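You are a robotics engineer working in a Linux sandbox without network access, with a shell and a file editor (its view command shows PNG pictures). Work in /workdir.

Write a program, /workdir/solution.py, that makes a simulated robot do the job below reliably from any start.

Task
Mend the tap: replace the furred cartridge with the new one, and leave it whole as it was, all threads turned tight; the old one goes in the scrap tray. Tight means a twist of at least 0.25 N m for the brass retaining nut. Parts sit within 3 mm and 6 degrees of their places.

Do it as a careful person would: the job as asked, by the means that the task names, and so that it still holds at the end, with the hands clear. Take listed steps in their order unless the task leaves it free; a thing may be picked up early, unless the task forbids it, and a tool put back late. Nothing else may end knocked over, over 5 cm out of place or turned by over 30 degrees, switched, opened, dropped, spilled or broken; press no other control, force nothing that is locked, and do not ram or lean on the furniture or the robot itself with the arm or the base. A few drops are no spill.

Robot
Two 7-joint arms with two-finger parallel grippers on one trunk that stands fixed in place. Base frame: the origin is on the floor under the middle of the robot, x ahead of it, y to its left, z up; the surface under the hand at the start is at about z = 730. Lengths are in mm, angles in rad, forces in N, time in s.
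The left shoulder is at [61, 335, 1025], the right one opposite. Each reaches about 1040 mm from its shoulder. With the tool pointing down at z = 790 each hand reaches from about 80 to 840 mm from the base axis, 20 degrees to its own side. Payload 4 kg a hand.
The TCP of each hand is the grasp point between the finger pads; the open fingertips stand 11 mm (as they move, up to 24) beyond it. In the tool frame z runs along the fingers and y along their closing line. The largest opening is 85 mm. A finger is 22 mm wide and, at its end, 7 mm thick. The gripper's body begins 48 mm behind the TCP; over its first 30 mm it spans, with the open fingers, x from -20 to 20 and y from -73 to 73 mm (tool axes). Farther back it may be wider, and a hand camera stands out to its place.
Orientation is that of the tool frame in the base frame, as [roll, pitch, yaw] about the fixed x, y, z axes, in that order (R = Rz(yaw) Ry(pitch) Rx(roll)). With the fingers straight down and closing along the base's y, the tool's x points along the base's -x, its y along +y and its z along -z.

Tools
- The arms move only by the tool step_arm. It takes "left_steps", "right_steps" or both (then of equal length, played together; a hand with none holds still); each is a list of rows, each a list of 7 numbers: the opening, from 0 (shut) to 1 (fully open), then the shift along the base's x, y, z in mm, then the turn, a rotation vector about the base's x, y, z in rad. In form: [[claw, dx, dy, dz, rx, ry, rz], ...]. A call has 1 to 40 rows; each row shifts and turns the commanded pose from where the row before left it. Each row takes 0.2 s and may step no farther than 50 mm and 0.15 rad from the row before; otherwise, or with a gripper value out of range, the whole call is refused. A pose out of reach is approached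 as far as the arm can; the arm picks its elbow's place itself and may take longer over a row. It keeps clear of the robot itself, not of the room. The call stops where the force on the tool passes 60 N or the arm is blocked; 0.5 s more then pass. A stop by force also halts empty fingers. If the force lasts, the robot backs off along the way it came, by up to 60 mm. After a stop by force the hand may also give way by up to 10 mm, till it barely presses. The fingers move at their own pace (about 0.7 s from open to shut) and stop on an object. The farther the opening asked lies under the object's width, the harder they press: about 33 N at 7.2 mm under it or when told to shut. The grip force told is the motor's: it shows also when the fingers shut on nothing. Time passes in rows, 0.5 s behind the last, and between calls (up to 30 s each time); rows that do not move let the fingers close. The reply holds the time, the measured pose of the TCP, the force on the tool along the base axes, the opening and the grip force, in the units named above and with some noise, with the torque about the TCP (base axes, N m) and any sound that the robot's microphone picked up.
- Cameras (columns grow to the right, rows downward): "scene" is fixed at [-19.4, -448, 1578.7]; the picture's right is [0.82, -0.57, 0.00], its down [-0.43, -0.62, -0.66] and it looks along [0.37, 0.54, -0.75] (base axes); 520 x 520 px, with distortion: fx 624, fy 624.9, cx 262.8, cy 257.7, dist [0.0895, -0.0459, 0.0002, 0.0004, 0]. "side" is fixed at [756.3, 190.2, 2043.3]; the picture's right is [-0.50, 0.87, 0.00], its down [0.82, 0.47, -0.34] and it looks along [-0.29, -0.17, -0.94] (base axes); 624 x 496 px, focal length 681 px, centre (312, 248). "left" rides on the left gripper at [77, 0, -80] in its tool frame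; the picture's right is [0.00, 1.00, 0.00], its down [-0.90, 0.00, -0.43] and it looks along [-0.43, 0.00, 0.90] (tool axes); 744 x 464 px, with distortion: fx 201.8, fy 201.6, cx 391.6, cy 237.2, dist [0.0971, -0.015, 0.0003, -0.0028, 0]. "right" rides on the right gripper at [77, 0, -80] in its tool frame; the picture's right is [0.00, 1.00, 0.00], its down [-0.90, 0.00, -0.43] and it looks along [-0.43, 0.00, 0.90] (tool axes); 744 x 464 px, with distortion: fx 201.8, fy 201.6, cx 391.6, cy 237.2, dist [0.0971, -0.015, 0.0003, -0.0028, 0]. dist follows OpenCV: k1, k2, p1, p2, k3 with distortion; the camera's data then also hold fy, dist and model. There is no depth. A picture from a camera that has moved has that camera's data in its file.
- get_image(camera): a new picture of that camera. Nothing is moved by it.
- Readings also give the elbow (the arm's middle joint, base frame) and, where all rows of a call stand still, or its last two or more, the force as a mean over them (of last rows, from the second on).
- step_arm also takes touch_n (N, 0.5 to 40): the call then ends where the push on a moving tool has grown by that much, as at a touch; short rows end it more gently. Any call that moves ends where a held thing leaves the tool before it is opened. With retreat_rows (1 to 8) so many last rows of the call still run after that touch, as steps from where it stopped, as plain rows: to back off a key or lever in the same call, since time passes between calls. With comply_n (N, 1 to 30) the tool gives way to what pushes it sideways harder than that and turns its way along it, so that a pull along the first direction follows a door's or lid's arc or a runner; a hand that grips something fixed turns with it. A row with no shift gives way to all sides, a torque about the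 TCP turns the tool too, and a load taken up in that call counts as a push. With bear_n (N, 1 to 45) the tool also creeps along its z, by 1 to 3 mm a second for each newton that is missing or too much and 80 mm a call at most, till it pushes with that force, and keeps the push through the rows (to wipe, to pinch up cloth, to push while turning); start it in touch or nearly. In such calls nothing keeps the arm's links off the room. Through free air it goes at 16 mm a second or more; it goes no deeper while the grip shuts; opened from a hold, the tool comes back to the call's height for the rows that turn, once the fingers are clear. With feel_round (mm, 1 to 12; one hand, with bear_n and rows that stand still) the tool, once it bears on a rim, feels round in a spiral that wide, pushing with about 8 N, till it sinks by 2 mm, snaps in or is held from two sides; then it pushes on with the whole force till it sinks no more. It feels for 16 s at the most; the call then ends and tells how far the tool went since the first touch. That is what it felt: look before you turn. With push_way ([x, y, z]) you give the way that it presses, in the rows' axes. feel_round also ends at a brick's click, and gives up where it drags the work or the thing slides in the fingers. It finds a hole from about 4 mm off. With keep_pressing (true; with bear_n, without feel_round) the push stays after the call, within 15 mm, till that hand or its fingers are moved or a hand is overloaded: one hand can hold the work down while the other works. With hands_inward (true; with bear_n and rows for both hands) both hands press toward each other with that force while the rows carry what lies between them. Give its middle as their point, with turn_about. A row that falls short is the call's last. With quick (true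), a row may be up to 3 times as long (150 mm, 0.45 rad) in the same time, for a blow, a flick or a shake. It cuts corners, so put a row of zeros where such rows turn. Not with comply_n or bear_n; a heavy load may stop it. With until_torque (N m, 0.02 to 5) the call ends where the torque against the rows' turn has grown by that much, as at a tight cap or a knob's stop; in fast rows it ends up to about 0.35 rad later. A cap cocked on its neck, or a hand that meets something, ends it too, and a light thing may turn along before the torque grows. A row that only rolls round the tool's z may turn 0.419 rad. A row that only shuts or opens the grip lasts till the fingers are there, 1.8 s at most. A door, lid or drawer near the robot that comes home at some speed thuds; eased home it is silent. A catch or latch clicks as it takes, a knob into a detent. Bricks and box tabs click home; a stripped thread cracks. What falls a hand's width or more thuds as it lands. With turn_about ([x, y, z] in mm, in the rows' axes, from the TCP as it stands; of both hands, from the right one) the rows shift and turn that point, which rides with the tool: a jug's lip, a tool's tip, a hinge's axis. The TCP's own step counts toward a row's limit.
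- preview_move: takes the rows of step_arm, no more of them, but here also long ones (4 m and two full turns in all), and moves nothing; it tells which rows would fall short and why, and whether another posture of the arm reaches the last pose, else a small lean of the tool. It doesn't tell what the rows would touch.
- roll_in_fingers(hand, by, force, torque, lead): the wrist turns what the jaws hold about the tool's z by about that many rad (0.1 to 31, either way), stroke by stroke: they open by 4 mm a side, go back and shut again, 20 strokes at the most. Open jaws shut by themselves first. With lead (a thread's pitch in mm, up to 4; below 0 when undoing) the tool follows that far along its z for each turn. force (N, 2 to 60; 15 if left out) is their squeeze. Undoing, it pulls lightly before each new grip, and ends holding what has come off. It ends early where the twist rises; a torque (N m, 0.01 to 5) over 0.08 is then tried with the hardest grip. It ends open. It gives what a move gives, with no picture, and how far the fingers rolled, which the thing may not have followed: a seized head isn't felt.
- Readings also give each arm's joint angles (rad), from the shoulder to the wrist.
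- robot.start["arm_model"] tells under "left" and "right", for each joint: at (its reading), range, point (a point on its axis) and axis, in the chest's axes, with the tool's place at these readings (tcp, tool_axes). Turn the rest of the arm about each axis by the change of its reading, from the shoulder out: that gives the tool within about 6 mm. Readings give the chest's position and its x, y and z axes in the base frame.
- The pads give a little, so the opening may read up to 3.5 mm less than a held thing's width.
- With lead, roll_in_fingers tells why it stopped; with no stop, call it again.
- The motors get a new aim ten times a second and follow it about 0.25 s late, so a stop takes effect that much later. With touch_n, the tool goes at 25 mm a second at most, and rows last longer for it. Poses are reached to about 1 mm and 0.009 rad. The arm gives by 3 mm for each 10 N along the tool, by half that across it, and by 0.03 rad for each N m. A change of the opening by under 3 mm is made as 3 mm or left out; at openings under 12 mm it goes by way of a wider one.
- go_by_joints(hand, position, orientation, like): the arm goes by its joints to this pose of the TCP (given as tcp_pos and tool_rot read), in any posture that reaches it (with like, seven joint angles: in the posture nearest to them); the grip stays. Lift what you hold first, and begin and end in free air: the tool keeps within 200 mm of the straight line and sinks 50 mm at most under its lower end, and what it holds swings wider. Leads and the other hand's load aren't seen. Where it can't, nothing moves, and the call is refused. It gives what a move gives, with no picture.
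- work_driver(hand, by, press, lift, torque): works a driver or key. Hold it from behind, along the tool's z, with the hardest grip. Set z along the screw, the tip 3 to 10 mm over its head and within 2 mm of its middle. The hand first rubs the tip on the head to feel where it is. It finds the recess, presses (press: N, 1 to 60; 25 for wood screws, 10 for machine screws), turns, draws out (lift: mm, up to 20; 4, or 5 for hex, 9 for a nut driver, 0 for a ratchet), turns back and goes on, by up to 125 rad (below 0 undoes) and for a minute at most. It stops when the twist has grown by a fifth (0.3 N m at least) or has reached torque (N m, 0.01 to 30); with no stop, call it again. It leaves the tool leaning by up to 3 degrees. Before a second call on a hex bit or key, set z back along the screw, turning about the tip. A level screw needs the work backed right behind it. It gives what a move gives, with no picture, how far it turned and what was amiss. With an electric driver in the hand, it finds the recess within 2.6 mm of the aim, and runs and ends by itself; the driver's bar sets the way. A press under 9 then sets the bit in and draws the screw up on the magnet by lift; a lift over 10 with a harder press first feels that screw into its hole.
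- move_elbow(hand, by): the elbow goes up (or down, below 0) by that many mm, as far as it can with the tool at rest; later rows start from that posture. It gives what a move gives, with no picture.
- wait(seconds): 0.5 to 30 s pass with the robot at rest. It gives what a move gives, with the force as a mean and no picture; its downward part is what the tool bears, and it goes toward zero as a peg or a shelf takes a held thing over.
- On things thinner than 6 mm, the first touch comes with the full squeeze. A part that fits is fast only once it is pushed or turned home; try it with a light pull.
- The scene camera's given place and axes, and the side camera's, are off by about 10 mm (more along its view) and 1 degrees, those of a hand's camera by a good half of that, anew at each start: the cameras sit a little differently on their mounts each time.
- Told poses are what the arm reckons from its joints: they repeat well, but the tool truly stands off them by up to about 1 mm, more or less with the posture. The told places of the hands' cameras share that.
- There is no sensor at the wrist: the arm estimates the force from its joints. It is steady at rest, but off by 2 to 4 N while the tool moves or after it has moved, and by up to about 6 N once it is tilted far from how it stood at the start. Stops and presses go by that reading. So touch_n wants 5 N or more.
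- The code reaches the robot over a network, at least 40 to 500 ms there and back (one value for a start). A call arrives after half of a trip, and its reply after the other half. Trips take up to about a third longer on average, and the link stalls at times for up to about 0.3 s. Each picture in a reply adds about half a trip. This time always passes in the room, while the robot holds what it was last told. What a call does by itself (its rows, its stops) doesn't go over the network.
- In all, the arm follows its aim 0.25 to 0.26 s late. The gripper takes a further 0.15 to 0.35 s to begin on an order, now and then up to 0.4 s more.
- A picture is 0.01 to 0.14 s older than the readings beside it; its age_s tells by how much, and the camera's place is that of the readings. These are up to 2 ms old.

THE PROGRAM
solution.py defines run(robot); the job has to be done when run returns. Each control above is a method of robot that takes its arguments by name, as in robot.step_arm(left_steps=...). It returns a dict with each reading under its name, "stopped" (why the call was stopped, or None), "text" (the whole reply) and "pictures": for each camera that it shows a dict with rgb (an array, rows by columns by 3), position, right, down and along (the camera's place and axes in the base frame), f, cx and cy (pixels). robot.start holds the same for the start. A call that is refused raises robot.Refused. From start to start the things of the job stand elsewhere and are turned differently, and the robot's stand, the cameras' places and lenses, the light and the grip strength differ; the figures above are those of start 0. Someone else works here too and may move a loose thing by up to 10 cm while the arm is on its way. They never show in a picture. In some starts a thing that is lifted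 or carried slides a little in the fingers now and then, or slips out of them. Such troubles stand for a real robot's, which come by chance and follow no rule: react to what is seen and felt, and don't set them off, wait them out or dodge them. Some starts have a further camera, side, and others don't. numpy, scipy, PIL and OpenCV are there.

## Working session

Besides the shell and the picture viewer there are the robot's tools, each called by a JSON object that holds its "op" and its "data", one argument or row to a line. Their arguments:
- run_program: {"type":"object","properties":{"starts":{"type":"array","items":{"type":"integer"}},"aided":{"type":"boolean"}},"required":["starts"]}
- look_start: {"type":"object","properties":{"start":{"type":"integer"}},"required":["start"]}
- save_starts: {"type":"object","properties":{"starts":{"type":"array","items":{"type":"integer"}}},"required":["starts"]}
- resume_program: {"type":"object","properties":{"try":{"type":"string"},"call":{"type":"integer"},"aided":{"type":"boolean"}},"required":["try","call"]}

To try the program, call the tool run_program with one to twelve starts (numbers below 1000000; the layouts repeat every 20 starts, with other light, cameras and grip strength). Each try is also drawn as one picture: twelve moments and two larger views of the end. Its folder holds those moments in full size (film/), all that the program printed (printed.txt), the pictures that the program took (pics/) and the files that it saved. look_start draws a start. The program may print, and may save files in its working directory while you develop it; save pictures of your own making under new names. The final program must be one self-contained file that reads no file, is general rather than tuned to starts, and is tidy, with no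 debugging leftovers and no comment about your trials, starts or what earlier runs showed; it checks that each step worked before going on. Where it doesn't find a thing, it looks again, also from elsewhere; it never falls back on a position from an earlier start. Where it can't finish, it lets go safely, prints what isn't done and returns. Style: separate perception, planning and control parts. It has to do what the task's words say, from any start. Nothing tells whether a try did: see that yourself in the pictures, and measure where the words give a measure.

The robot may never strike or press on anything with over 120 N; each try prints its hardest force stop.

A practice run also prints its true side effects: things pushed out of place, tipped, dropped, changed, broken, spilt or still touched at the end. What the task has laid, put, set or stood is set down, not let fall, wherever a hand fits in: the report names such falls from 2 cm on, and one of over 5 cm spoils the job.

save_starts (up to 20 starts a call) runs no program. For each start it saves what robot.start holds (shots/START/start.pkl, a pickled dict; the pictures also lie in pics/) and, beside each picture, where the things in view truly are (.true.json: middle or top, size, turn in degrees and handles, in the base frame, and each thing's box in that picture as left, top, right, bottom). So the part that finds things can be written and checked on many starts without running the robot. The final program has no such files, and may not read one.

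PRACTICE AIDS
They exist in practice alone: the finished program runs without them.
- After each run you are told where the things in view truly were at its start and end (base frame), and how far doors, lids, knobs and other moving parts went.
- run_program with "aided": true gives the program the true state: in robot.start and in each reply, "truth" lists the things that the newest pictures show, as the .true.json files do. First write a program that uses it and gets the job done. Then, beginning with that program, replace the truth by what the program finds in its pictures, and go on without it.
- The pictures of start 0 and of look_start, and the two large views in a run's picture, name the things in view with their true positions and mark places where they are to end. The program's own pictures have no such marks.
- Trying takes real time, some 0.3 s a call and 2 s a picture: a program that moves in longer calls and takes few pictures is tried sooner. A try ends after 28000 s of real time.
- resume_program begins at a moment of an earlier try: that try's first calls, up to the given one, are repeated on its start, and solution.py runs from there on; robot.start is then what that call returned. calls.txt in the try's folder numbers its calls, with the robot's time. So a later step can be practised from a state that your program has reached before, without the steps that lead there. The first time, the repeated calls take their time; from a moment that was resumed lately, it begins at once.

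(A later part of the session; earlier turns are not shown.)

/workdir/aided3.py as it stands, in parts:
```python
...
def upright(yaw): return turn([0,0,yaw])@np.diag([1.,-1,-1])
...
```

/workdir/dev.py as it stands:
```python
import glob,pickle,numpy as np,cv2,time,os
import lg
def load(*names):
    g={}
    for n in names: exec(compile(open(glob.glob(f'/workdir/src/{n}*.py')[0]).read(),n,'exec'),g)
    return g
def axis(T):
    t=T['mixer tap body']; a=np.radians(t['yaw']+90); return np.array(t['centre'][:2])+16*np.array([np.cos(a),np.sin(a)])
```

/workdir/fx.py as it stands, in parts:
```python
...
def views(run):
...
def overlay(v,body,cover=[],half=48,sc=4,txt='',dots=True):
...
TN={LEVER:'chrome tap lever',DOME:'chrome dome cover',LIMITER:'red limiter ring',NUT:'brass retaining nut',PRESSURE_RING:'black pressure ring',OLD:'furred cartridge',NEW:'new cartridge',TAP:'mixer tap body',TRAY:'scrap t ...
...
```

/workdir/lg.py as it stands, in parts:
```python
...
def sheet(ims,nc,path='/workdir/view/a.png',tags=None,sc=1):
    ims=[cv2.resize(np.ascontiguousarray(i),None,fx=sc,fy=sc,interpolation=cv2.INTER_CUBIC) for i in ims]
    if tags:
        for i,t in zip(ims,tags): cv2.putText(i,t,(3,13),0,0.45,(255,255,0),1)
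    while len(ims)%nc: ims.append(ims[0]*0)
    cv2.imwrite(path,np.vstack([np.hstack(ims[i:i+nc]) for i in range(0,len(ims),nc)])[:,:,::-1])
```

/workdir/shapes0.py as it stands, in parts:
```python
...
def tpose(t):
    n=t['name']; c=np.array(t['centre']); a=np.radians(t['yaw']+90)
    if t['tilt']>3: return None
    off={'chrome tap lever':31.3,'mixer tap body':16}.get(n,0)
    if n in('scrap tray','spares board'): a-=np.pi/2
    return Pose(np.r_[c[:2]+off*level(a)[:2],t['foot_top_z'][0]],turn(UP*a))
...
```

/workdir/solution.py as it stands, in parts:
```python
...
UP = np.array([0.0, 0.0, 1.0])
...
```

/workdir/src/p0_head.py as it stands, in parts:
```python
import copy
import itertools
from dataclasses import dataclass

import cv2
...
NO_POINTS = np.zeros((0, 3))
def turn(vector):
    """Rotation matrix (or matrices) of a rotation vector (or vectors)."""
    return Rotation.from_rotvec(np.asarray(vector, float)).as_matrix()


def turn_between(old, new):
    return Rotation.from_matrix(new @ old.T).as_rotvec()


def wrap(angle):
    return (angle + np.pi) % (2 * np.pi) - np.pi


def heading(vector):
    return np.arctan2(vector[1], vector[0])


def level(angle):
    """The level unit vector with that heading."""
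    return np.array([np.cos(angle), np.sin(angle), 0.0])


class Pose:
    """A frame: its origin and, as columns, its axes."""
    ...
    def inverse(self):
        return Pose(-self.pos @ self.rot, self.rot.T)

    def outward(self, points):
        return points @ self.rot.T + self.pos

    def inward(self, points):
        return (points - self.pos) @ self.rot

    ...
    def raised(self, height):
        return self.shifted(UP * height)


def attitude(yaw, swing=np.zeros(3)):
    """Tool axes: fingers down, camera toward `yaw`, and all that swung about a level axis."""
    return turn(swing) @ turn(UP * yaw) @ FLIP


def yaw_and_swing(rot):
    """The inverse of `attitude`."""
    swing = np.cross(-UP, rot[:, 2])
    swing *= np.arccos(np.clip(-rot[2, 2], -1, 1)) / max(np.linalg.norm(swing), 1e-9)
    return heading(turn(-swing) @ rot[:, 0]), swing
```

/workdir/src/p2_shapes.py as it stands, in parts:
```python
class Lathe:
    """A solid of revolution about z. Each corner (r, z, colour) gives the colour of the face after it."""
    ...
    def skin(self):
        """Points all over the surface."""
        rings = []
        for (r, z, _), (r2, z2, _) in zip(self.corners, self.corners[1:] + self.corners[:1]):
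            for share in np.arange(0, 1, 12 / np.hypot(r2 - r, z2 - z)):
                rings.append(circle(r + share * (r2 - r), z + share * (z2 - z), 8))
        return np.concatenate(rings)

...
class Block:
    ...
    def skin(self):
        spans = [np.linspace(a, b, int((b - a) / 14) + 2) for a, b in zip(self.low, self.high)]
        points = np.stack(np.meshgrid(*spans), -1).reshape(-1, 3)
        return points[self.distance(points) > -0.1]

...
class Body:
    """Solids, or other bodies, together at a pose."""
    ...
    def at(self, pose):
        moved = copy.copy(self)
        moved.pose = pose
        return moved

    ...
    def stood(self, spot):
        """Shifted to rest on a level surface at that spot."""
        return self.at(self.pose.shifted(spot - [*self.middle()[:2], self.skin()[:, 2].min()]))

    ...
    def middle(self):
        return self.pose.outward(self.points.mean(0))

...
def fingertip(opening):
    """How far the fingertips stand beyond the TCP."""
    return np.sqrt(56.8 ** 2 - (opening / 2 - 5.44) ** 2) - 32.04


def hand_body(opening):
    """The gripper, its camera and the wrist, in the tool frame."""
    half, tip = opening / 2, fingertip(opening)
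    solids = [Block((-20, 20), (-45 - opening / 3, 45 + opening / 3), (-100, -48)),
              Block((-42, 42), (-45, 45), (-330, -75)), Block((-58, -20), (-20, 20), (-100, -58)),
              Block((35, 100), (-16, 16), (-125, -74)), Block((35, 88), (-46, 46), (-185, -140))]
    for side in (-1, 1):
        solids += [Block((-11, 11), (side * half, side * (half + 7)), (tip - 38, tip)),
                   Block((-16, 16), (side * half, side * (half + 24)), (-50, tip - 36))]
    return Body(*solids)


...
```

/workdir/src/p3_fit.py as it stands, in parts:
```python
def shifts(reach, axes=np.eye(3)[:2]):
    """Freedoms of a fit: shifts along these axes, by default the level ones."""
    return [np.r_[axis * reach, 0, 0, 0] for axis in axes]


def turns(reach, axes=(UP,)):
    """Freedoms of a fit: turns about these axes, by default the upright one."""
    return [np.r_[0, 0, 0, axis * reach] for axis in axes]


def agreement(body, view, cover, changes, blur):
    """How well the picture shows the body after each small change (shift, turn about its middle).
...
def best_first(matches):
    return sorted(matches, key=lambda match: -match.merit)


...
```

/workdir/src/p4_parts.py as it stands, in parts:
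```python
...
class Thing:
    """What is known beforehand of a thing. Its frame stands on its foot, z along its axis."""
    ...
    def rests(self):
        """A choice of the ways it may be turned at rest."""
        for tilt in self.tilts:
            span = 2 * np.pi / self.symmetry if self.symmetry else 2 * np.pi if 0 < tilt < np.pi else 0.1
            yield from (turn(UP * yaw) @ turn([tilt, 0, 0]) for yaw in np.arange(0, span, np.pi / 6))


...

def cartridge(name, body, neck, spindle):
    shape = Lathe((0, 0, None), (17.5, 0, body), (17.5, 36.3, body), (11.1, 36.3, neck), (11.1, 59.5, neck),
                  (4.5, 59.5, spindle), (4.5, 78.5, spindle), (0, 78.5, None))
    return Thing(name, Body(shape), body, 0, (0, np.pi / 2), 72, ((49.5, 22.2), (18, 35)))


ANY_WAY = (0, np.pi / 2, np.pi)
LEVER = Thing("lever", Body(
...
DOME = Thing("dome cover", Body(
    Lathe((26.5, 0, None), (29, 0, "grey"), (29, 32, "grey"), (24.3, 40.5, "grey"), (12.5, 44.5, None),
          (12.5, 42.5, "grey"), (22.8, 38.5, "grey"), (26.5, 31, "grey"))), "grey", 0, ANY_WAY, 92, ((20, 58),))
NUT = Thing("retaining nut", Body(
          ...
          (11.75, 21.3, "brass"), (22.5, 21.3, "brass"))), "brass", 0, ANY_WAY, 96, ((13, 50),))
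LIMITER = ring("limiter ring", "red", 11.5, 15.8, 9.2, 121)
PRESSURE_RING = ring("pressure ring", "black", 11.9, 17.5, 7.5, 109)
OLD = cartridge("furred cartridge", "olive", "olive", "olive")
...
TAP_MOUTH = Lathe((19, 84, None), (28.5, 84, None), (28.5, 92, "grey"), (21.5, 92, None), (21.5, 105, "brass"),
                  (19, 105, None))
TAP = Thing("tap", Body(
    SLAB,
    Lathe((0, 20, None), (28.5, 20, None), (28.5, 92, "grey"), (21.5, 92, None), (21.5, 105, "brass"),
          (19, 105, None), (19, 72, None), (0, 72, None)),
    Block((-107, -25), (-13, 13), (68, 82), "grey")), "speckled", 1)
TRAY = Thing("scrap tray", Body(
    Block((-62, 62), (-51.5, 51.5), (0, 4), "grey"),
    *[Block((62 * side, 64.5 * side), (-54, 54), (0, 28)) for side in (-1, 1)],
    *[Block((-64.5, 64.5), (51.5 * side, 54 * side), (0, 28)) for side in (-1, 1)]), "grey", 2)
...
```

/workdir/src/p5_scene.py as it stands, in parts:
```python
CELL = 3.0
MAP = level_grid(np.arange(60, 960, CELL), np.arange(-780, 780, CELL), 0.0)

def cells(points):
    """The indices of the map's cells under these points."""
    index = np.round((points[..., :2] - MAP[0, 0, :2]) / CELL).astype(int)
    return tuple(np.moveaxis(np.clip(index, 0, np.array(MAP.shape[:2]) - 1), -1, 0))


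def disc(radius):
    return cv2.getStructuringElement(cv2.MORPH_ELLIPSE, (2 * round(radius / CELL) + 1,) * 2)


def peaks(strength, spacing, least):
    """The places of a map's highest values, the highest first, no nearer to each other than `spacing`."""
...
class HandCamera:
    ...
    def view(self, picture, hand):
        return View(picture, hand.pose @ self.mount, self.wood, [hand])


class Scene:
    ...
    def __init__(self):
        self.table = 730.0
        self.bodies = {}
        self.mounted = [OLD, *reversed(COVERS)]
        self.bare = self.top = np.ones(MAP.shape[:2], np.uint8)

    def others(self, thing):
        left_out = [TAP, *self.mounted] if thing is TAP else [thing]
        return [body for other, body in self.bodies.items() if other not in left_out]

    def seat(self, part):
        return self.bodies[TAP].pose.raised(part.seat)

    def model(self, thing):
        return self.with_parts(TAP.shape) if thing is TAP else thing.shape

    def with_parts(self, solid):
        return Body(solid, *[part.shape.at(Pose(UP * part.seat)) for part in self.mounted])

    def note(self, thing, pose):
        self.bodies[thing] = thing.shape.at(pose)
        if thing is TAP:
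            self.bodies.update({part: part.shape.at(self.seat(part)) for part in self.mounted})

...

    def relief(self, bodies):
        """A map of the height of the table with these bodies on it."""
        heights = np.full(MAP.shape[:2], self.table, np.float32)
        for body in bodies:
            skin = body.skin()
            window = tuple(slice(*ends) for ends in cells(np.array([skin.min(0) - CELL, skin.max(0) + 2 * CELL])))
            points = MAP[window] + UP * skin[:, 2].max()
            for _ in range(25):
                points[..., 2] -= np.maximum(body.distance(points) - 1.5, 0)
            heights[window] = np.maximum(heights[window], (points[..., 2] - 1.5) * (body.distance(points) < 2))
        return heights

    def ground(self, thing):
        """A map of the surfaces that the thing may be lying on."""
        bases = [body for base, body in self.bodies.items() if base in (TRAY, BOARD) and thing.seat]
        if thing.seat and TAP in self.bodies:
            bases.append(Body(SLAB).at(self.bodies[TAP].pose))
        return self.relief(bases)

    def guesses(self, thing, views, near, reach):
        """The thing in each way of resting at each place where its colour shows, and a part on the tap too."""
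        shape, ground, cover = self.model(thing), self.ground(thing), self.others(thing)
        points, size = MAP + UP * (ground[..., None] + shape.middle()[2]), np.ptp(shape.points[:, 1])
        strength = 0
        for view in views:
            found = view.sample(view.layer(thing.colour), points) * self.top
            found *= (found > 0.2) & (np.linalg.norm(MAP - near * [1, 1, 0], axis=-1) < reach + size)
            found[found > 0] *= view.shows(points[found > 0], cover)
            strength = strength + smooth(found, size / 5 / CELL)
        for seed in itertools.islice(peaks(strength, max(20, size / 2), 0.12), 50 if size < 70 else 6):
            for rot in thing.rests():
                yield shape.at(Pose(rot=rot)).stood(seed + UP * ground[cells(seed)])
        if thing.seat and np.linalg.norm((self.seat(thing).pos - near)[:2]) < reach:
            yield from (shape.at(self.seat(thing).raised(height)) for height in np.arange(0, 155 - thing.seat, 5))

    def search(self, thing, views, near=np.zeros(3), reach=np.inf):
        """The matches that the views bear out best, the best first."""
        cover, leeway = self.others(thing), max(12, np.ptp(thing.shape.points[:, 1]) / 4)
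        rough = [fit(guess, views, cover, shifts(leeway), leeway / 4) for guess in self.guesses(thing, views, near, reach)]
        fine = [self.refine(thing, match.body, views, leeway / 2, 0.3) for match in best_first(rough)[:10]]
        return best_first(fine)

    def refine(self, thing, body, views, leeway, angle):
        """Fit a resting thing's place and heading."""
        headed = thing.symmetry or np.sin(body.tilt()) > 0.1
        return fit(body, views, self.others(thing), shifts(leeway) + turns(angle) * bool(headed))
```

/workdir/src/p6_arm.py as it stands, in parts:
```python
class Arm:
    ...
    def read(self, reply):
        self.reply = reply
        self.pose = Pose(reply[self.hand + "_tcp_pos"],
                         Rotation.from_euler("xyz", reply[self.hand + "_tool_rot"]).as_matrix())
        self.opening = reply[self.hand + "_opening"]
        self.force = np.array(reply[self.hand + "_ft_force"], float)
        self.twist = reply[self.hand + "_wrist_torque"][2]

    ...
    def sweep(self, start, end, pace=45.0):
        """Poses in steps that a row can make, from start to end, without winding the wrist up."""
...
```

```bash
cd /workdir; python - <<'E'
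s=open('src/p5_scene.py').read()
s=s.replace('''        for seed in itertools.islice(peaks(strength, max(20, size / 2), 0.12), 50 if size < 70 else 6):
            for rot in thing.rests():
                yield shape.at(Pose(rot=rot)).stood(seed + UP * ground[cells(seed)])
        if thing.seat and np.linalg.norm((self.seat(thing).pos - near)[:2]) < reach:
            yield from (shape.at(self.seat(thing).raised(height)) for height in np.arange(0, 155 - thing.seat, 5))
''','''        for seed in itertools.islice(peaks(strength, max(20, size / 2), 0.12), 150 if thing.seat else 6):
            yield [shape.at(Pose(rot=rot)).stood(seed + UP * ground[cells(seed)]) for rot in thing.rests()]
        if thing.seat and np.linalg.norm((self.seat(thing).pos - near)[:2]) < reach:
            yield [shape.at(self.seat(thing).raised(height)) for height in np.arange(0, 155 - thing.seat, 4)]
''')
s=s.replace('''        rough = [fit(guess, views, cover, shifts(leeway), leeway / 4) for guess in self.guesses(thing, views, near, reach)]
        fine = [self.refine(thing, match.body, views, leeway / 2, 0.3) for match in best_first(rough)[:10]]
        return best_first(fine)
''','''        rough = []
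        for guesses in self.guesses(thing, views, near, reach):
            rough += best_first([fit(guess, views, cover, shifts(leeway), leeway / 4) for guess in guesses])[:4]
        return best_first([self.refine(thing, match.body, views, leeway / 2, 0.3) for match in best_first(rough)[:20]])
''')
open('src/p5_scene.py','w').write(s)
E
cat > t20.py <<'E'
from fx import *
import sys
for th in (NEW,PRESSURE_RING,NUT,LIMITER,DOME,LEVER):
  n=TN[th]; print(th.name); o=''
  for s in (20,21,23,25,29,30,33,35):
    P=views(f'019_start{s}') if s not in globals().setdefault('C',{}) else C[s]; C[s]=P
    G=[p for p in P if p['tag']=='gripped '+n]; O=[p for p in P if p['tag']=='over tap '+n]
    if not G or not O: continue
    g,q=G[-1],O[-1]; t=tpose(g['T'][n]); 
    if t is None: continue
    t.pos[2]=738 if t.pos[2]>736 else 730
    A=g['view'].cover[0].pose; b=fit(th.shape.at(t),[g['view']],[],shifts(3)+turns(.1)*th.symmetry,.05).body; hold=A.inverse()@b.pose; r=[]
    for p in (g,q):
        A=p['view'].cover[0].pose; R=A.rot.T
        m=fit(th.shape.at(A@hold),[p['view']],[],shifts(4,R[[0,2]])+shifts(1,R[[1]])+turns(.15,R[[1]]),.05)
        m2=fit(th.shape.at(A@hold),[p['view']],[],shifts(2),.05)
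        h=A.inverse()@m.body.pose; d=A.inward(m.body.middle())-hold.outward(th.shape.middle())
        r.append('x%+.1f z%+.1f p%+.1f e%.2f/%.2f x%+.1f'%(d[0],d[2],np.degrees(turn_between(hold.rot,h.rot)[1]),m.edges,m2.edges,(A.inward(m2.body.pose.pos)-hold.pos)[0]))
    print('  ',s,' | '.join(r))
E
OMP_NUM_THREADS=1 python t20.py
```

```text
bash:  4152 Killed                     OMP_NUM_THREADS=1 python t20.py
```

```bash
cd /workdir; free -m | head -2; cat > t20.py <<'E'
from fx import *
import sys,gc
OUT={}
for s in (20,21,23,25,29,30,33,35):
  P=views(f'019_start{s}')
  for th in (NEW,PRESSURE_RING,NUT,LIMITER,DOME,LEVER):
    n=TN[th]
    G=[p for p in P if p['tag']=='gripped '+n]; O=[p for p in P if p['tag']=='over tap '+n]
    if not G or not O: continue
    g,q=G[-1],O[-1]; t=tpose(g['T'][n]); 
    if t is None: continue
    t.pos[2]=738 if t.pos[2]>736 else 730
    A=g['view'].cover[0].pose; b=fit(th.shape.at(t),[g['view']],[],shifts(3)+turns(.1)*th.symmetry,.05).body; hold=A.inverse()@b.pose; r=[]
    for p in (g,q):
        A=p['view'].cover[0].pose; R=A.rot.T
        m=fit(th.shape.at(A@hold),[p['view']],[],shifts(4,R[[0,2]])+shifts(1,R[[1]])+turns(.15,R[[1]]),.05)
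        m2=fit(th.shape.at(A@hold),[p['view']],[],shifts(2),.05)
        h=A.inverse()@m.body.pose; d=A.inward(m.body.middle())-hold.outward(th.shape.middle())
        r.append('x%+.1f z%+.1f p%+.1f e%.2f/%.2f x%+.1f'%(d[0],d[2],np.degrees(turn_between(hold.rot,h.rot)[1]),m.edges,m2.edges,(A.inward(m2.body.pose.pos)-hold.pos)[0]))
    OUT.setdefault(th.name,[]).append(f'  {s} '+' | '.join(r))
  del P; gc.collect()
for k,v in OUT.items(): print(k); print('\n'.join(v))
E
OMP_NUM_THREADS=1 python t20.py
```

```text
               total        used        free      shared  buff/cache   available
Mem:            3987         242        3848          13          39        3744
new cartridge
  20 x-3.0 z+5.9 p+2.9 e0.45/0.38 x+0.0 | x-5.0 z+5.9 p+0.5 e0.46/0.34 x-0.3
  21 x-3.1 z+5.7 p+3.3 e0.41/0.38 x+0.0 | x-5.0 z+5.3 p+0.6 e0.42/0.33 x-0.4
  23 x-2.7 z+4.7 p+2.5 e0.45/0.43 x+0.0 | x-6.0 z+6.5 p+1.1 e0.44/0.37 x+0.1
  25 x-3.6 z+7.2 p+3.4 e0.47/0.45 x-0.0 | x-3.3 z+6.6 p+3.2 e0.44/0.40 x+0.1
  29 x-1.6 z+2.6 p+1.7 e0.51/0.47 x-0.0 | x-1.6 z+2.5 p+1.6 e0.50/0.45 x-0.1
  33 x-2.7 z+6.1 p+3.0 e0.48/0.44 x+0.0 | x-2.4 z+5.9 p+3.3 e0.45/0.39 x+0.2
  35 x-3.2 z+6.3 p+2.7 e0.46/0.42 x-0.0 | x-4.1 z+4.9 p-0.5 e0.41/0.36 x-0.0
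pressure ring
  20 x-0.6 z+0.8 p-0.9 e0.57/0.56 x-0.0 | x-1.5 z+2.1 p-2.2 e0.57/0.57 x-0.1
  21 x-2.5 z+3.6 p-3.2 e0.56/0.54 x+0.0 | x-1.9 z+6.6 p-3.6 e0.50/0.35 x+2.2
  23 x-2.6 z+3.6 p-2.5 e0.58/0.56 x-0.0 | x-2.0 z+2.6 p-3.3 e0.59/0.56 x-0.1
  25 x-2.1 z+2.8 p-2.1 e0.58/0.55 x+0.0 | x-2.4 z+3.2 p-3.2 e0.59/0.54 x-0.0
  29 x-2.5 z+3.5 p-2.7 e0.58/0.55 x+0.0 | x-1.9 z+2.9 p-3.0 e0.57/0.53 x+0.0
  33 x-2.7 z+3.2 p-3.0 e0.47/0.45 x-0.0 | x-3.0 z+3.2 p-3.6 e0.52/0.46 x-0.6
  35 x-3.2 z+4.2 p-3.3 e0.59/0.54 x+0.0 | x-2.7 z+3.5 p-4.0 e0.56/0.51 x-0.2
retaining nut
  20 x-0.2 z+0.2 p-0.2 e0.80/0.80 x+0.0 | x-0.4 z+0.4 p-0.7 e0.67/0.65 x-0.0
  21 x-0.0 z+0.0 p-0.1 e0.75/0.75 x-0.0 | x-0.4 z+0.5 p-0.9 e0.68/0.66 x+0.0
  23 x+0.2 z-0.3 p-0.4 e0.73/0.72 x+0.0 | x-0.2 z+0.0 p-1.0 e0.68/0.64 x-0.0
  25 x+0.2 z-0.3 p+0.0 e0.78/0.78 x+0.0 | x-0.2 z+0.2 p-0.8 e0.72/0.70 x-0.1
  29 x-0.1 z+0.1 p-0.2 e0.77/0.76 x+0.0 | x-0.3 z+0.4 p-0.9 e0.67/0.65 x-0.0
  33 x-0.0 z-0.0 p-0.5 e0.69/0.68 x+0.0 | x-0.3 z+0.3 p-0.9 e0.70/0.68 x+0.0
  35 x-0.3 z+0.3 p-0.2 e0.74/0.73 x+0.0 | x-0.7 z+0.7 p-0.9 e0.71/0.67 x+0.0
limiter ring
  20 x-3.4 z+4.5 p-4.7 e0.50/0.45 x+0.0 | x-3.2 z+4.2 p-6.7 e0.48/0.41 x-0.6
  21 x-4.0 z+5.5 p-5.7 e0.51/0.44 x+0.0 | x-2.9 z+4.0 p-6.9 e0.46/0.39 x-0.5
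  23 x-3.1 z+4.1 p-4.4 e0.54/0.49 x-0.0 | x-3.8 z+4.8 p-7.7 e0.46/0.36 x-0.6
  25 x-4.0 z+7.9 p+4.4 e0.50/0.44 x+0.0 | x-4.1 z+4.8 p-6.2 e0.46/0.37 x-0.7
  29 x-3.5 z+4.5 p-4.0 e0.51/0.45 x+0.0 | x-3.7 z+4.8 p-6.6 e0.47/0.37 x-0.7
  33 x-3.1 z+3.4 p-4.0 e0.45/0.41 x+0.0 | x-4.2 z+4.8 p-7.6 e0.44/0.34 x-0.8
  35 x-3.3 z+4.4 p-3.4 e0.49/0.44 x+0.0 | x-4.0 z+5.0 p-6.8 e0.46/0.36 x-0.8
dome cover
  20 x+1.1 z-1.2 p+0.5 e0.68/0.63 x+0.0 | x+1.5 z-1.4 p+1.3 e0.65/0.57 x+0.1
  21 x+1.6 z-1.7 p+1.3 e0.71/0.53 x+0.0 | x+1.6 z-1.8 p+1.3 e0.56/0.47 x+0.0
  23 x+2.1 z-2.1 p+1.2 e0.67/0.56 x+0.0 | x+1.9 z-1.9 p+1.2 e0.61/0.53 x+0.1
  25 x+1.7 z-1.6 p+1.1 e0.65/0.55 x-0.0 | x+1.4 z-1.5 p+0.7 e0.62/0.54 x-0.0
  29 x+1.3 z-1.4 p+0.8 e0.63/0.56 x-0.0 | x+1.3 z-1.4 p+0.9 e0.58/0.51 x+0.0
  33 x+1.9 z-1.7 p+1.2 e0.56/0.43 x-0.0 | x+1.6 z-1.6 p+0.9 e0.55/0.45 x-0.0
  35 x+1.5 z-1.5 p+1.1 e0.67/0.57 x-0.0 | x+1.0 z-1.2 p+0.6 e0.59/0.54 x-0.0
lever
  20 x-0.2 z+0.6 p+0.5 e0.69/0.69 x+0.0 | x+0.2 z-0.2 p-0.1 e0.71/0.70 x-0.0
  21 x+0.0 z+0.2 p+0.5 e0.75/0.75 x-0.0 | x-0.0 z-0.1 p-0.2 e0.65/0.65 x-0.0
  23 x+0.1 z+0.1 p+0.5 e0.76/0.75 x-0.0 | x+0.4 z-0.7 p-0.1 e0.60/0.59 x-0.1
  25 x-0.3 z+0.2 p-0.3 e0.78/0.77 x+0.0 | x-0.1 z-0.0 p-0.5 e0.69/0.68 x-0.0
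  29 x-0.1 z+0.4 p+0.7 e0.77/0.76 x+0.0 | x-0.2 z-0.1 p-0.9 e0.69/0.67 x-0.1
  33 x-0.1 z+0.1 p-0.1 e0.69/0.68 x+0.0 | x-0.5 z+0.4 p-0.5 e0.67/0.65 x-0.1
  35 x-0.2 z+0.4 p+0.4 e0.75/0.72 x-0.0 | x+0.0 z+0.0 p+0.1 e0.67/0.66 x+0.0
```

```bash
cd /workdir; cat > t21.py <<'E'
from fx import *
ims=[]
for s in (20,25):
  P=views(f'019_start{s}')
  for th in (NEW,PRESSURE_RING,LIMITER,DOME):
    n=TN[th]; g=[p for p in P if p['tag']=='gripped '+n][-1]; t=tpose(g['T'][n]); t.pos[2]=738 if t.pos[2]>736 else 730
    b=fit(th.shape.at(t),[g['view']],[],shifts(3),.05).body
    half=64 if th in(NEW,DOME) else 32; sc=384//(2*half)
    ims.append(np.clip(overlay(g['view'],b,half=half,sc=sc,dots=(s==20),txt=th.name)*(2.2 if th is PRESSURE_RING else 1.2),0,255).astype(np.uint8))
    if s==20: ims.append(np.clip(overlay(g['view'],b,half=half,sc=sc,dots=False)*(2.2 if th is PRESSURE_RING else 1.2),0,255).astype(np.uint8))
lg.sheet(ims[0:8:2]+ims[1:8:2]+ims[8:],4)
E
OMP_NUM_THREADS=1 python t21.py
```

```text
(no output)
```

View /workdir/view/a.png

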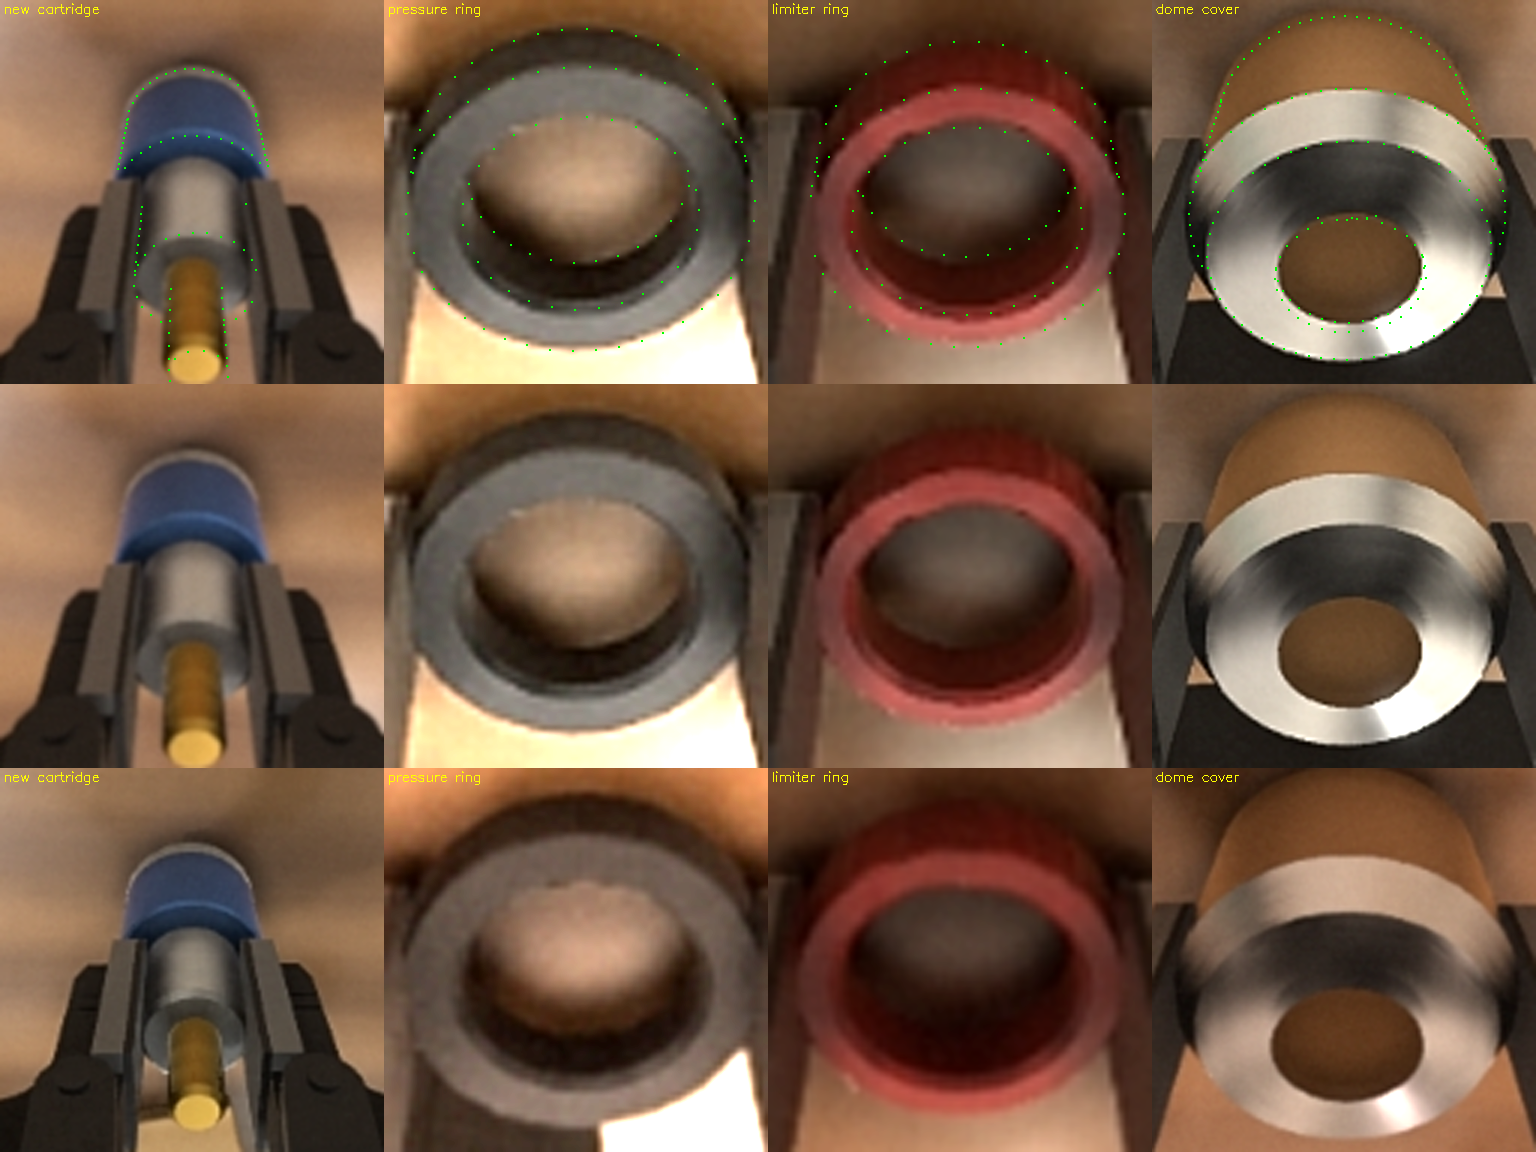

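```bash
cd /workdir; cat > t22.py <<'E'
from fx import *
import sys,gc
def shape(k,p):
    if k in('red','black'): return Body(Lathe((p[0],0,k),(p[1],0,k),(p[3],p[4],k),(p[2],p[4],k)))
    if k=='cart': return Body(Lathe((0,0,None),(p[0],0,'grey'),(p[0],p[1],'blue'),(p[0],p[2],'blue'),(p[3],p[4],'grey'),(p[3],p[5],'grey'),(p[6],p[5],'brass'),(p[6],p[7],'brass'),(0,p[7],None)))
    if k=='dome': return Body(Lathe((26.5,0,None),(p[0],0,'grey'),(p[0],p[1],'grey'),(p[2],p[3],'grey'),(p[4],p[5],None),(p[4]+1,p[5]-2,'grey'),(22.8,38.5,'grey'),(26.5,31,'grey')))
INIT={'red':(LIMITER,[11.5,15.8,11.8,15.2,9.3]),'black':(PRESSURE_RING,[11.7,17.4,12,17,7.5]),'cart':(NEW,[17.5,4,35.5,11,36,59,5,77]),'dome':(DOME,[29,32,24.6,40.5,12.5,45])}
ks=sys.argv[1:]; GG={k:[] for k in ks}
for s in (20,23,25,29,33,35):
    P=views(f'019_start{s}')
    for k in ks:
        th=INIT[k][0]; n=TN[th]; last=lambda tag:[p for p in P if p['tag']==tag+' '+n][-1:]
        g=last('gripped')[0]; t=tpose(g['T'][n]); t.pos[2]=738 if t.pos[2]>736 else 730
        hold=g['view'].cover[0].pose.inverse()@t
        GG[k]+=[[t,g['view'],[]],[t,last('before')[0]['view'],[]]]+[[p['view'].cover[0].pose@hold,p['view'],[]] for p in last('over tap')]
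    del P; gc.collect()
for k in ks:
    p=np.array(INIT[k][1],float); G=GG[k]
    def score(p):
        sh=shape(k,p); ch=np.zeros((13,6)); ch[:,0]=np.linspace(-.9,.9,13); tot=0
        for pose,v,B in G:
            S=agreement(sh.at(pose),v,B,ch,0.7); tot+=(S[0]/(S[1]+10)).max()
        return tot/len(G)
    for st in (.6,.6,.3,.3,.15):
        for g in G: g[0]=fit(shape(k,p).at(g[0]),[g[1]],g[2],shifts(2.5)).body.pose
        best=score(p)
        for i in range(len(p)):
            for d in(st,-st):
                moved=False
                for rep in range(4):
                    q=p.copy(); q[i]+=d; sc=score(q)
                    if sc>best+5e-4: best,p,moved=sc,q,True
                    else: break
                if moved: break
    print(k,np.round(p,2),round(best,3),flush=True)
    for j in (0,2):
        o=[]
        for pose,v,B in G[j::3]:
            A=v.cover[0].pose; R=A.rot.T; b=shape(k,p).at(pose)
            m=fit(b,[v],[],shifts(4,R[[0,2]])+shifts(1,R[[1]])+turns(.15,R[[1]]),.05); d=(m.body.middle()-b.middle())@A.rot
            o.append('z%+.1f p%+.1f'%(d[2],np.degrees(turn_between(pose.rot,m.body.pose.rot)@R[1])))
        print('   ',' | '.join(o),flush=True)
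E
export OMP_NUM_THREADS=1; python t22.py red black > o2.txt 2>&1 & python t22.py cart dome > o3.txt 2>&1; wait; cat o2.txt o3.txt
```

```text
red [12.4  15.2  11.8  15.5   8.85] 0.504
    z+1.4 p-1.1 | z+3.1 p-2.3 | z+3.6 p+4.0 | z+2.2 p-1.8 | z+1.7 p-2.6 | z+1.1 p-0.0
    z+1.1 p-1.2 | z+1.1 p-2.6 | z+2.1 p-2.4 | z+1.5 p-2.2 | z+0.9 p-1.6 | z+2.1 p-3.0
black [12.3 17.4 12.  17.3  7.5] 0.587
    z-0.5 p-0.0 | z+1.4 p-1.5 | z+2.1 p-1.9 | z+1.7 p-1.3 | z+1.7 p-1.9 | z+2.6 p-2.2
    z+1.1 p-1.1 | z+1.8 p-1.7 | z+2.1 p-2.1 | z+1.4 p-1.3 | z+2.6 p-3.0 | z+1.9 p-1.6
cart [17.65  2.05 33.7  11.3  36.9  59.    5.   75.2 ] 0.548
    z+1.0 p-0.1 | z+0.8 p-0.1 | z+3.2 p+3.3 | z+0.1 p-0.1 | z-0.3 p+0.0 | z+2.0 p+0.0
    z+0.9 p+0.0 | z-0.4 p-0.5 | z+1.7 p+0.1 | z+2.3 p+0.7 | z+0.6 p+0.3 | z+2.1 p+0.0
dome [29.15 33.95 24.3  41.7  12.05 44.1 ] 0.725
    z-0.0 p+0.4 | z-0.7 p+0.5 | z-0.2 p+0.7 | z-0.1 p+0.3 | z-0.3 p+0.9 | z+0.0 p+0.7
    z-0.0 p+0.5 | z-0.7 p+0.5 | z-0.2 p+0.6 | z-0.2 p+0.2 | z-0.3 p+0.6 | z+0.0 p+0.5
```

```bash
cd /workdir; python - <<'E'
s=open('src/p4_parts.py').read()
i=s.index('def cartridge'); j=s.index('ANY_WAY')
s=s[:i]+'''def cartridge(name, body, neck, spindle):
    shape = Lathe((0, 0, None), (17.6, 0, None), (17.6, 2, body), (17.6, 33.7, body), (11.2, 36.9, neck),
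                  (11.2, 59, neck), (5, 59, spindle), (5, 75.3, spindle), (0, 78, None))
    return Thing(name, Body(shape), body, 0, (0, np.pi / 2), 72, ((49.5, 22.4), (18, 35)))


'''+s[j:]
s=s.replace('''(26.5, 0, None), (29, 0, "grey"), (29, 32, "grey"), (24.3, 40.5, "grey"), (12.5, 44.5, None),
          (12.5, 42.5, "grey"), (22.8''','''(26.5, 0, None), (29.1, 0, "grey"), (29.1, 34, "grey"), (24.3, 41.7, "grey"), (12.1, 44.1, None),
          (13.1, 42.1, "grey"), (22.8''')
s=s.replace('"red", 11.5, 15.8, 9.2','"red", 11.9, 15.4, 9').replace('"black", 11.9, 17.5, 7.5','"black", 12.1, 17.35, 7.5')
open('src/p4_parts.py','w').write(s)

s=open('src/p5_scene.py').read()
s=s.replace("self.bare = self.top = np.ones(MAP.shape[:2], np.uint8)","self.bare = self.top = self.tall = np.zeros(MAP.shape[:2], np.uint8)")
s=s.replace('''    def relief(self, bodies):''','''    def map_background(self):
        """Whatever hides the table behind the tap counts as tall, and is left alone."""
        behind = MAP[..., 0] > self.bodies[TAP].pose.pos[0] + 110
        self.tall = cv2.morphologyEx((1 - self.bare) * behind, cv2.MORPH_OPEN, disc(30))
        self.top = self.top * (1 - cv2.dilate(self.tall, disc(15)))

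    def relief(self, bodies):''')
s+='''
    def follow(self, thing, view):
        """Fit a thing anew near where it was, or farther off if it was moved. Tells whether the view shows it."""
        body = self.model(thing).at(self.bodies[thing].pose)
        match = self.refine(thing, body, [view], 7, 0.12)
        if match.merit < SURE:
            match = best_first([match] + self.search(thing, [view], body.middle(), 120))[0]
        if match.merit < SURE:
            return False
        if thing is TAP:
            match = fit(self.with_parts(TAP_MOUTH).at(match.body.pose), [view], [], shifts(2.5), 0.05)
        self.note(thing, match.body.pose)
        return True

    def examine(self, part, views, near):
        """The pose of a part that close views show near that place, however it may lean."""
        resting = self.search(part, views, near, 15)[:1]
        for match in resting:
            askew = fit(match.body, views, self.others(part), shifts(5, np.eye(3)) + turns(0.25, np.eye(3)[:2]))
            askew = self.refine(part, askew.body, views, 2, 0.1)
            match = askew if askew.merit > match.merit + 0.1 else match
            if match.merit > SURE:
                return match.body.pose
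        return None

    def held(self, part, body, view):
        """Fit a carried part, which most likely stays as it was gripped or sinks a little in the fingers."""
        across, closing, along = view.cover[0].pose.rot.T
        spin = turns(0.1, [body.pose.rot[:, 2]]) * part.symmetry
        sunk = fit(body, [view], [], shifts(9, [UP]) + spin, 0.05)
        free = fit(sunk.body, [view], [], shifts(6, [across, along]) + turns(0.3, [closing]) + spin, 0.05)
        return free if free.edges > sunk.edges + 0.08 else sunk
'''
s=s.replace('''

def cells(points)''','''
SURE = 0.25     # the least merit of a match that is acted on


def cells(points)''',1)
open('src/p5_scene.py','w').write(s)
E
git mv 2>/dev/null; mv src/p6_arm.py src/p7_arm.py
cat > src/p6_plan.py <<'E'
HOVER = 55.0
YAWS = sorted(np.arange(-5, 7) * np.pi / 6, key=abs)
LEANS = (0, 0.3, -0.3, 0.66, -0.66, 0.87)      # above 0 the camera is on the upper side
PULLING_LEAN = 0.66                             # leaves room for the hand that holds the tap down


@dataclass
class Move:
    """An arm picks a part of some width at a pose of its tool, and puts it down as `put`."""
    arm: "Arm"
    width: float
    pick: Pose
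    put: Body = None
    final: bool = False

    @property
    def opening(self):
        return self.width + 20

    def place(self, hold):
        """The tool's pose at the end, if the part has the pose `hold` in its frame."""
        return self.put.pose @ hold.inverse()


def wanting(heights, points):
    """How far these points would have to rise to be above a map of heights."""
    return np.max(heights[cells(points)] - points[:, 2])


def tilted_to(axis, new_axis):
    normal = np.cross(axis, new_axis)
    return turn(normal * np.arctan2(np.linalg.norm(normal), axis @ new_axis) / max(np.linalg.norm(normal), 1e-9))


class Planner:
    """Plans moves and routes among all things but the part that is to be moved."""

    def __init__(self, scene, part=None):
        self.scene, self.part = scene, part
        relief = scene.relief(scene.others(part))
        free = scene.bare * (relief < scene.table + 1)
        self.room = cv2.distanceTransform(free.astype(np.uint8), cv2.DIST_L2, 5) * CELL
        relief[scene.tall > 0] = scene.table + 280
        self.close, self.wide = cv2.dilate(relief, disc(3)), cv2.dilate(relief, disc(18))

    def route(self, arm, goal, load=None):
        """Up, across and down to the goal: high with an empty hand, as low as is safe with a load."""
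        points = np.concatenate([hand_body(arm.opening if load else arm.claw).skin(), load.skin() if load else NO_POINTS])
        safe = np.maximum(self.wide + 12, self.scene.table + (30 if load else 175))
        path = [arm.aim] + arm.sweep(arm.aim, goal, 25)
        lowest = min(arm.aim.pos[2], goal.pos[2]) if load else 0
        heights = [max(pose.pos[2] + wanting(safe, pose.outward(points)), lowest or pose.pos[2]) for pose in path]
        path = [pose.raised(max(heights[max(i - 1, 0):i + 2]) - pose.pos[2]) for i, pose in enumerate(path)]
        return [path[0], *path, path[-1], goal]

    def allows(self, move, pose):
        """Whether the open hand can come down to this pose."""
        overhead = pose.raised(self.scene.table + 215 - pose.pos[2])
        return (move.arm.reaches(pose) and move.arm.reaches(overhead)
                and wanting(self.close, pose.outward(hand_body(move.opening).skin())) < 0)

    def grasp(self, body, rot):
        """The width gripped and the tool's pose, with the fingertips clear of the faces the part is to rest on."""
        axis = body.pose.rot[:, 2]
        lying = abs(axis[2]) < 0.8
        height, width = self.part.grips[-1 if lying else 0]
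        tip = body.pose.outward(UP * height) + 9 * rot[:, 2]
        for up in [axis] * bool(lying) + [UP]:
            tip = tip + up * max(0, np.min(body.skin() @ up) + 1.5 - tip @ up + 11 * abs(rot[:, 0] @ up))
        return width, Pose(tip - rot[:, 2] * fingertip(width), rot)

    def picks(self, arms, body, leans=LEANS):
        """The ways to take the part, the plainest first."""
        axis = body.pose.rot[:, 2]
        if self.part.symmetry:
            closings = [body.pose.rot[:, 1] * side for side in (-1, 1) if abs(body.pose.rot[2, 1]) < 0.4]
        elif abs(axis[2]) < 0.99:
            closings = [level(heading(axis) + side * np.pi / 2) for side in (-1, 1)]
        else:
            closings = [tilted_to(UP * np.sign(axis[2]), axis) @ level(yaw - np.pi / 2) for yaw in YAWS]
        choices = []
        for arm, closing, lean in itertools.product(arms, closings, leans):
            flat = level(heading(closing))
            yaw = wrap(heading(closing) + np.pi / 2)
            rot = tilted_to(flat, closing) @ turn(flat * lean) @ attitude(yaw)
            cost = abs(lean) + 0.1 * abs(yaw) + np.linalg.norm(body.pose.pos - arm.shoulder) / 2000
            choices.append((cost, Move(arm, *self.grasp(body, rot))))
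        return (move for _, move in sorted(choices, key=lambda choice: choice[0]) if self.allows(move, move.pick))

    def spots(self, body):
        """Free places on the table, the nearest to the part and to the tap first."""
        away = [np.linalg.norm((MAP - pos)[..., :2], axis=-1) for pos in (self.scene.bodies[TAP].pose.pos, body.middle())]
        handy = (self.room > 62) / (away[0] + 0.6 * away[1])
        return [spot + UP * self.scene.table for spot in itertools.islice(peaks(handy, 30, 0), 60)]

    def puts(self, move, body, axis, spots, room=45):
        """The move with each possible way of ending it at one of the spots, the part's axis tilted as given."""
        hold = move.pick.inverse() @ body.pose
        rot = tilted_to(body.pose.rot[:, 2], axis) @ move.pick.rot
        if -rot[2, 2] < np.cos(0.95):
            return
        for spot, yaw in itertools.product(spots, YAWS):
            turned = turn(UP * (yaw - yaw_and_swing(rot)[0])) @ rot
            ended = replace(move, put=body.at(Pose(rot=turned) @ hold).stood(spot))
            if self.room[cells(ended.put.skin())].min() >= room and self.allows(ended, ended.place(hold)):
                yield ended

    def finishing(self, move, body, goal):
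        """Endings of the move at the goal: TAP, TRAY or, for None, upright on the table."""
        axis = body.pose.rot[:, 2]
        if goal is TRAY:
            floor = self.scene.bodies[TRAY].pose.outward(UP * 4)
            yield from self.puts(move, body, resting_axis(axis), [floor], room=0)
        elif goal is None and axis[2] > 0.8:
            yield from self.puts(move, body, UP, self.spots(body))
        elif goal is TAP and move.pick.rot[:, 2] @ axis < -0.995:
            hold = move.pick.inverse() @ body.pose
            seat = self.scene.seat(self.part)
            rot = seat.rot if self.part.symmetry else tilted_to(attitude(0) @ hold.rot @ UP, UP) @ attitude(0) @ hold.rot
            ended = replace(move, put=body.at(Pose(seat.pos, rot)))
            if self.allows(ended, ended.place(hold)):
                yield ended

    def righting(self, move, body):
        """Endings of the move that bring the part a quarter turn nearer to upright."""
        axis = body.pose.rot[:, 2]
        ahead = level(heading(move.pick.rot[:, 1]) + np.pi / 2)
        for new_axis in [] if axis[2] > 0.8 else [UP] if axis[2] > -0.8 else [ahead, -ahead]:
            yield from self.puts(move, body, new_axis, self.spots(body))

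    def advances(self, arms, body, goal, leans=LEANS):
        """Moves that get the part to its goal, else turn it toward upright."""
        moves = list(self.picks(arms, body, leans))
        for move in moves:
            yield from (replace(ended, final=True) for ended in self.finishing(move, body, goal))
        for move in moves:
            yield from self.righting(move, body)

    def plan(self, arms, goal, all_arms, leans=LEANS):
        """The next move. If none advances the part, one that shifts it to where one does."""
        body = self.scene.bodies[self.part]
        for move in self.advances(arms, body, goal, leans):
            return move
        for move in itertools.islice(self.picks(arms, body, leans), 6):
            for ended in self.puts(move, body, resting_axis(body.pose.rot[:, 2]), self.spots(body)):
                if any(self.advances(all_arms, ended.put, goal)):
                    return ended
        return None


def resting_axis(axis):
    return UP * np.sign(axis[2]) if abs(axis[2]) > 0.8 else level(heading(axis))
E
python - <<'E'
s=open('/workdir/src/p0_head.py').read()
s=s.replace("import copy\nimport itertools\nfrom dataclasses import dataclass","import copy\nimport functools\nimport itertools\nfrom dataclasses import dataclass, replace")
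open('/workdir/src/p0_head.py','w').write(s)
s=open('/workdir/src/p2_shapes.py').read()
s=s.replace("def hand_body(opening):","@functools.lru_cache\ndef hand_body(opening):").replace("int((b - a) / 14) + 2","int((b - a) / 10) + 2")
open('/workdir/src/p2_shapes.py','w').write(s)
E
cat runs/020_start24/out.txt | head -14 | cut -c1-260; grep -h -A3 -E "^chrome (dome|tap)" runs/019_start29/printed.txt | tail -12 | cut -c1-200; grep -h "touch" runs/019_start{29,33,35}/printed.txt | cut -c1-60
```

```text
holder left [585.4  -9.2 785.3] [ 0.2  1.  -0.3  1.4 -0.5  0.7  0.1] None
 touch [584.8  -9.1 772.6] [ 0.2 -0.3  2.5] stopped in row 7 (left hand): the force on the tool changed by as much as was asked; the commanded pose now lies on the row's line, as far along as the tool got
 press [585.   -9.3 772.5] [-1.5  2.   8.4] ('tap body', [615.0, -70.0, 783.0], -90.0, 0, [730.0, 835.0])
chrome tap lever [622.2 -70.7 894.6] [ 1.   0.7  0.6  1.8  0.1  0.2 -0.7] None False
   [ 2 -1 -3]@-0.3 [ 4  0 -7]@-0.3 [  6   1 -10]@-0.3 [  8   0 -13]@0.1 [  8   1 -14]@0.8 [  7   2 -16]@1.5 [  5   2 -18]@1.9 [  5   2 -20]@2.6 [  6   1 -22]@3.2 [  5   1 -23]@3.8 [  4   2 -26]@4.3 [  3   2 -28]@4.8 [ 1 -1 -2]@24.4  pop 38.2 holder [-0.9, 0.8,
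   ('ap lever', [592.0, -70.0, 902.0], -90.0, 6, [884.0, 921.0]) ('tap body', [615.0, -72.0, 783.0], -91.0, 0, [730.0, 835.0])
   ('ap lever', [599.0, -70.0, 899.0], -90.0, 5, [881.0, 917.0])
  drop ('ap lever', [583.0, -261.0, 741.0], -3.0, 178, [727.0, 756.0]) [-48. -41.]
chrome dome cover [624.6 -72.5 854.7] [ 1.   0.7  0.6  1.8  0.1  0.1 -0.8] None False
   [ 2 -1 -3]@-0.2 [ 3 -1 -8]@-0.2 [ 0 -1  0]@4.1  pop 58.0 holder [-1.2, 1.1, 6.0] 46.6
   ('me cover', [630.0, -73.0, 849.0], -91.0, 0, [826.0, 871.0]) ('tap body', [615.0, -72.0, 783.0], -91.0, 0, [730.0, 835.0])
   ('me cover', [631.0, -71.0, 912.0], -91.0, 0, [889.0, 935.0])
  drop ('me cover', [512.0, -203.0, 752.0], -89.0, 0, [730.0, 775.0]) [-9. -3.]
  drop ('ter ring', [377.0, 1189.0, 19.0], 107.0, 96, [-1.0, 40.0]) [ -84. 1299.]
-0.6 
       chrome dome cover [452.0, 21.0, 752.0] -90.0 0
--
chrome dome cover
  err [-0.5 -0.1]
  touch t=408 [530.9, -120.0, 861.8] F [1.1, -1.4, 0.0] Tz 0.03 op 58.0 [ 0.5  0.7  0.1  1.5 -0.1  0.9 -0.4] stopped in row 16 (right hand): the force on the tool changed by as mu
       chrome dome cover [531.0, -120.0, 846.0] -90.0 0
--
chrome tap lever
  err [-0.2  0.1]
  touch t=435 [531.3, -119.9, 895.1] F [0.3, -0.7, -1.4] Tz -0.01 op 38.0 [ 0.5  0.6  0.1  1.5 -0.   1.  -0.4] stopped in row 7 (right hand): the force on the tool changed by as muc
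       chrome tap lever [500.0, -120.0, 882.0] -90.0 0
  touch t=280 [530.5, -119.9, 863.6] F [-0.2, -1.5, 0.0] Tz 
  touch t=304 [531.1, -120.1, 858.0] F [-0.1, -1.1, -0.1] Tz
  touch t=386 [531.6, -119.9, 876.9] F [0.6, 0.1, 0.4] Tz 0.
  touch t=408 [530.9, -120.0, 861.8] F [1.1, -1.4, 0.0] Tz 0
  touch t=435 [531.3, -119.9, 895.1] F [0.3, -0.7, -1.4] Tz 
  touch t=288 [480.6, -120.0, 864.1] F [-0.4, -2.2, 1.1] Tz 
  touch t=312 [480.5, -120.1, 858.3] F [0.1, -2.4, 0.6] Tz 0
  touch t=391 [480.8, -120.1, 876.7] F [-1.4, -2.9, 2.2] Tz 
  touch t=412 [480.8, -119.8, 862.2] F [-0.5, -2.2, 1.7] Tz 
  touch t=439 [480.8, -120.3, 895.0] F [-0.3, -2.5, 0.5] Tz 
  touch t=300 [530.2, -72.7, 863.9] F [-1.1, 0.2, 1.8] Tz 0.
  touch t=321 [529.9, -72.3, 858.0] F [0.5, 0.4, 2.1] Tz 0.1
  touch t=393 [529.8, -73.0, 877.0] F [0.0, -0.4, 2.6] Tz 0.
  touch t=411 [530.2, -72.6, 861.3] F [0.1, 0.4, 2.2] Tz 0.3
  touch t=438 [530.5, -72.7, 894.8] F [0.3, 0.4, 2.7] Tz 0.2
```

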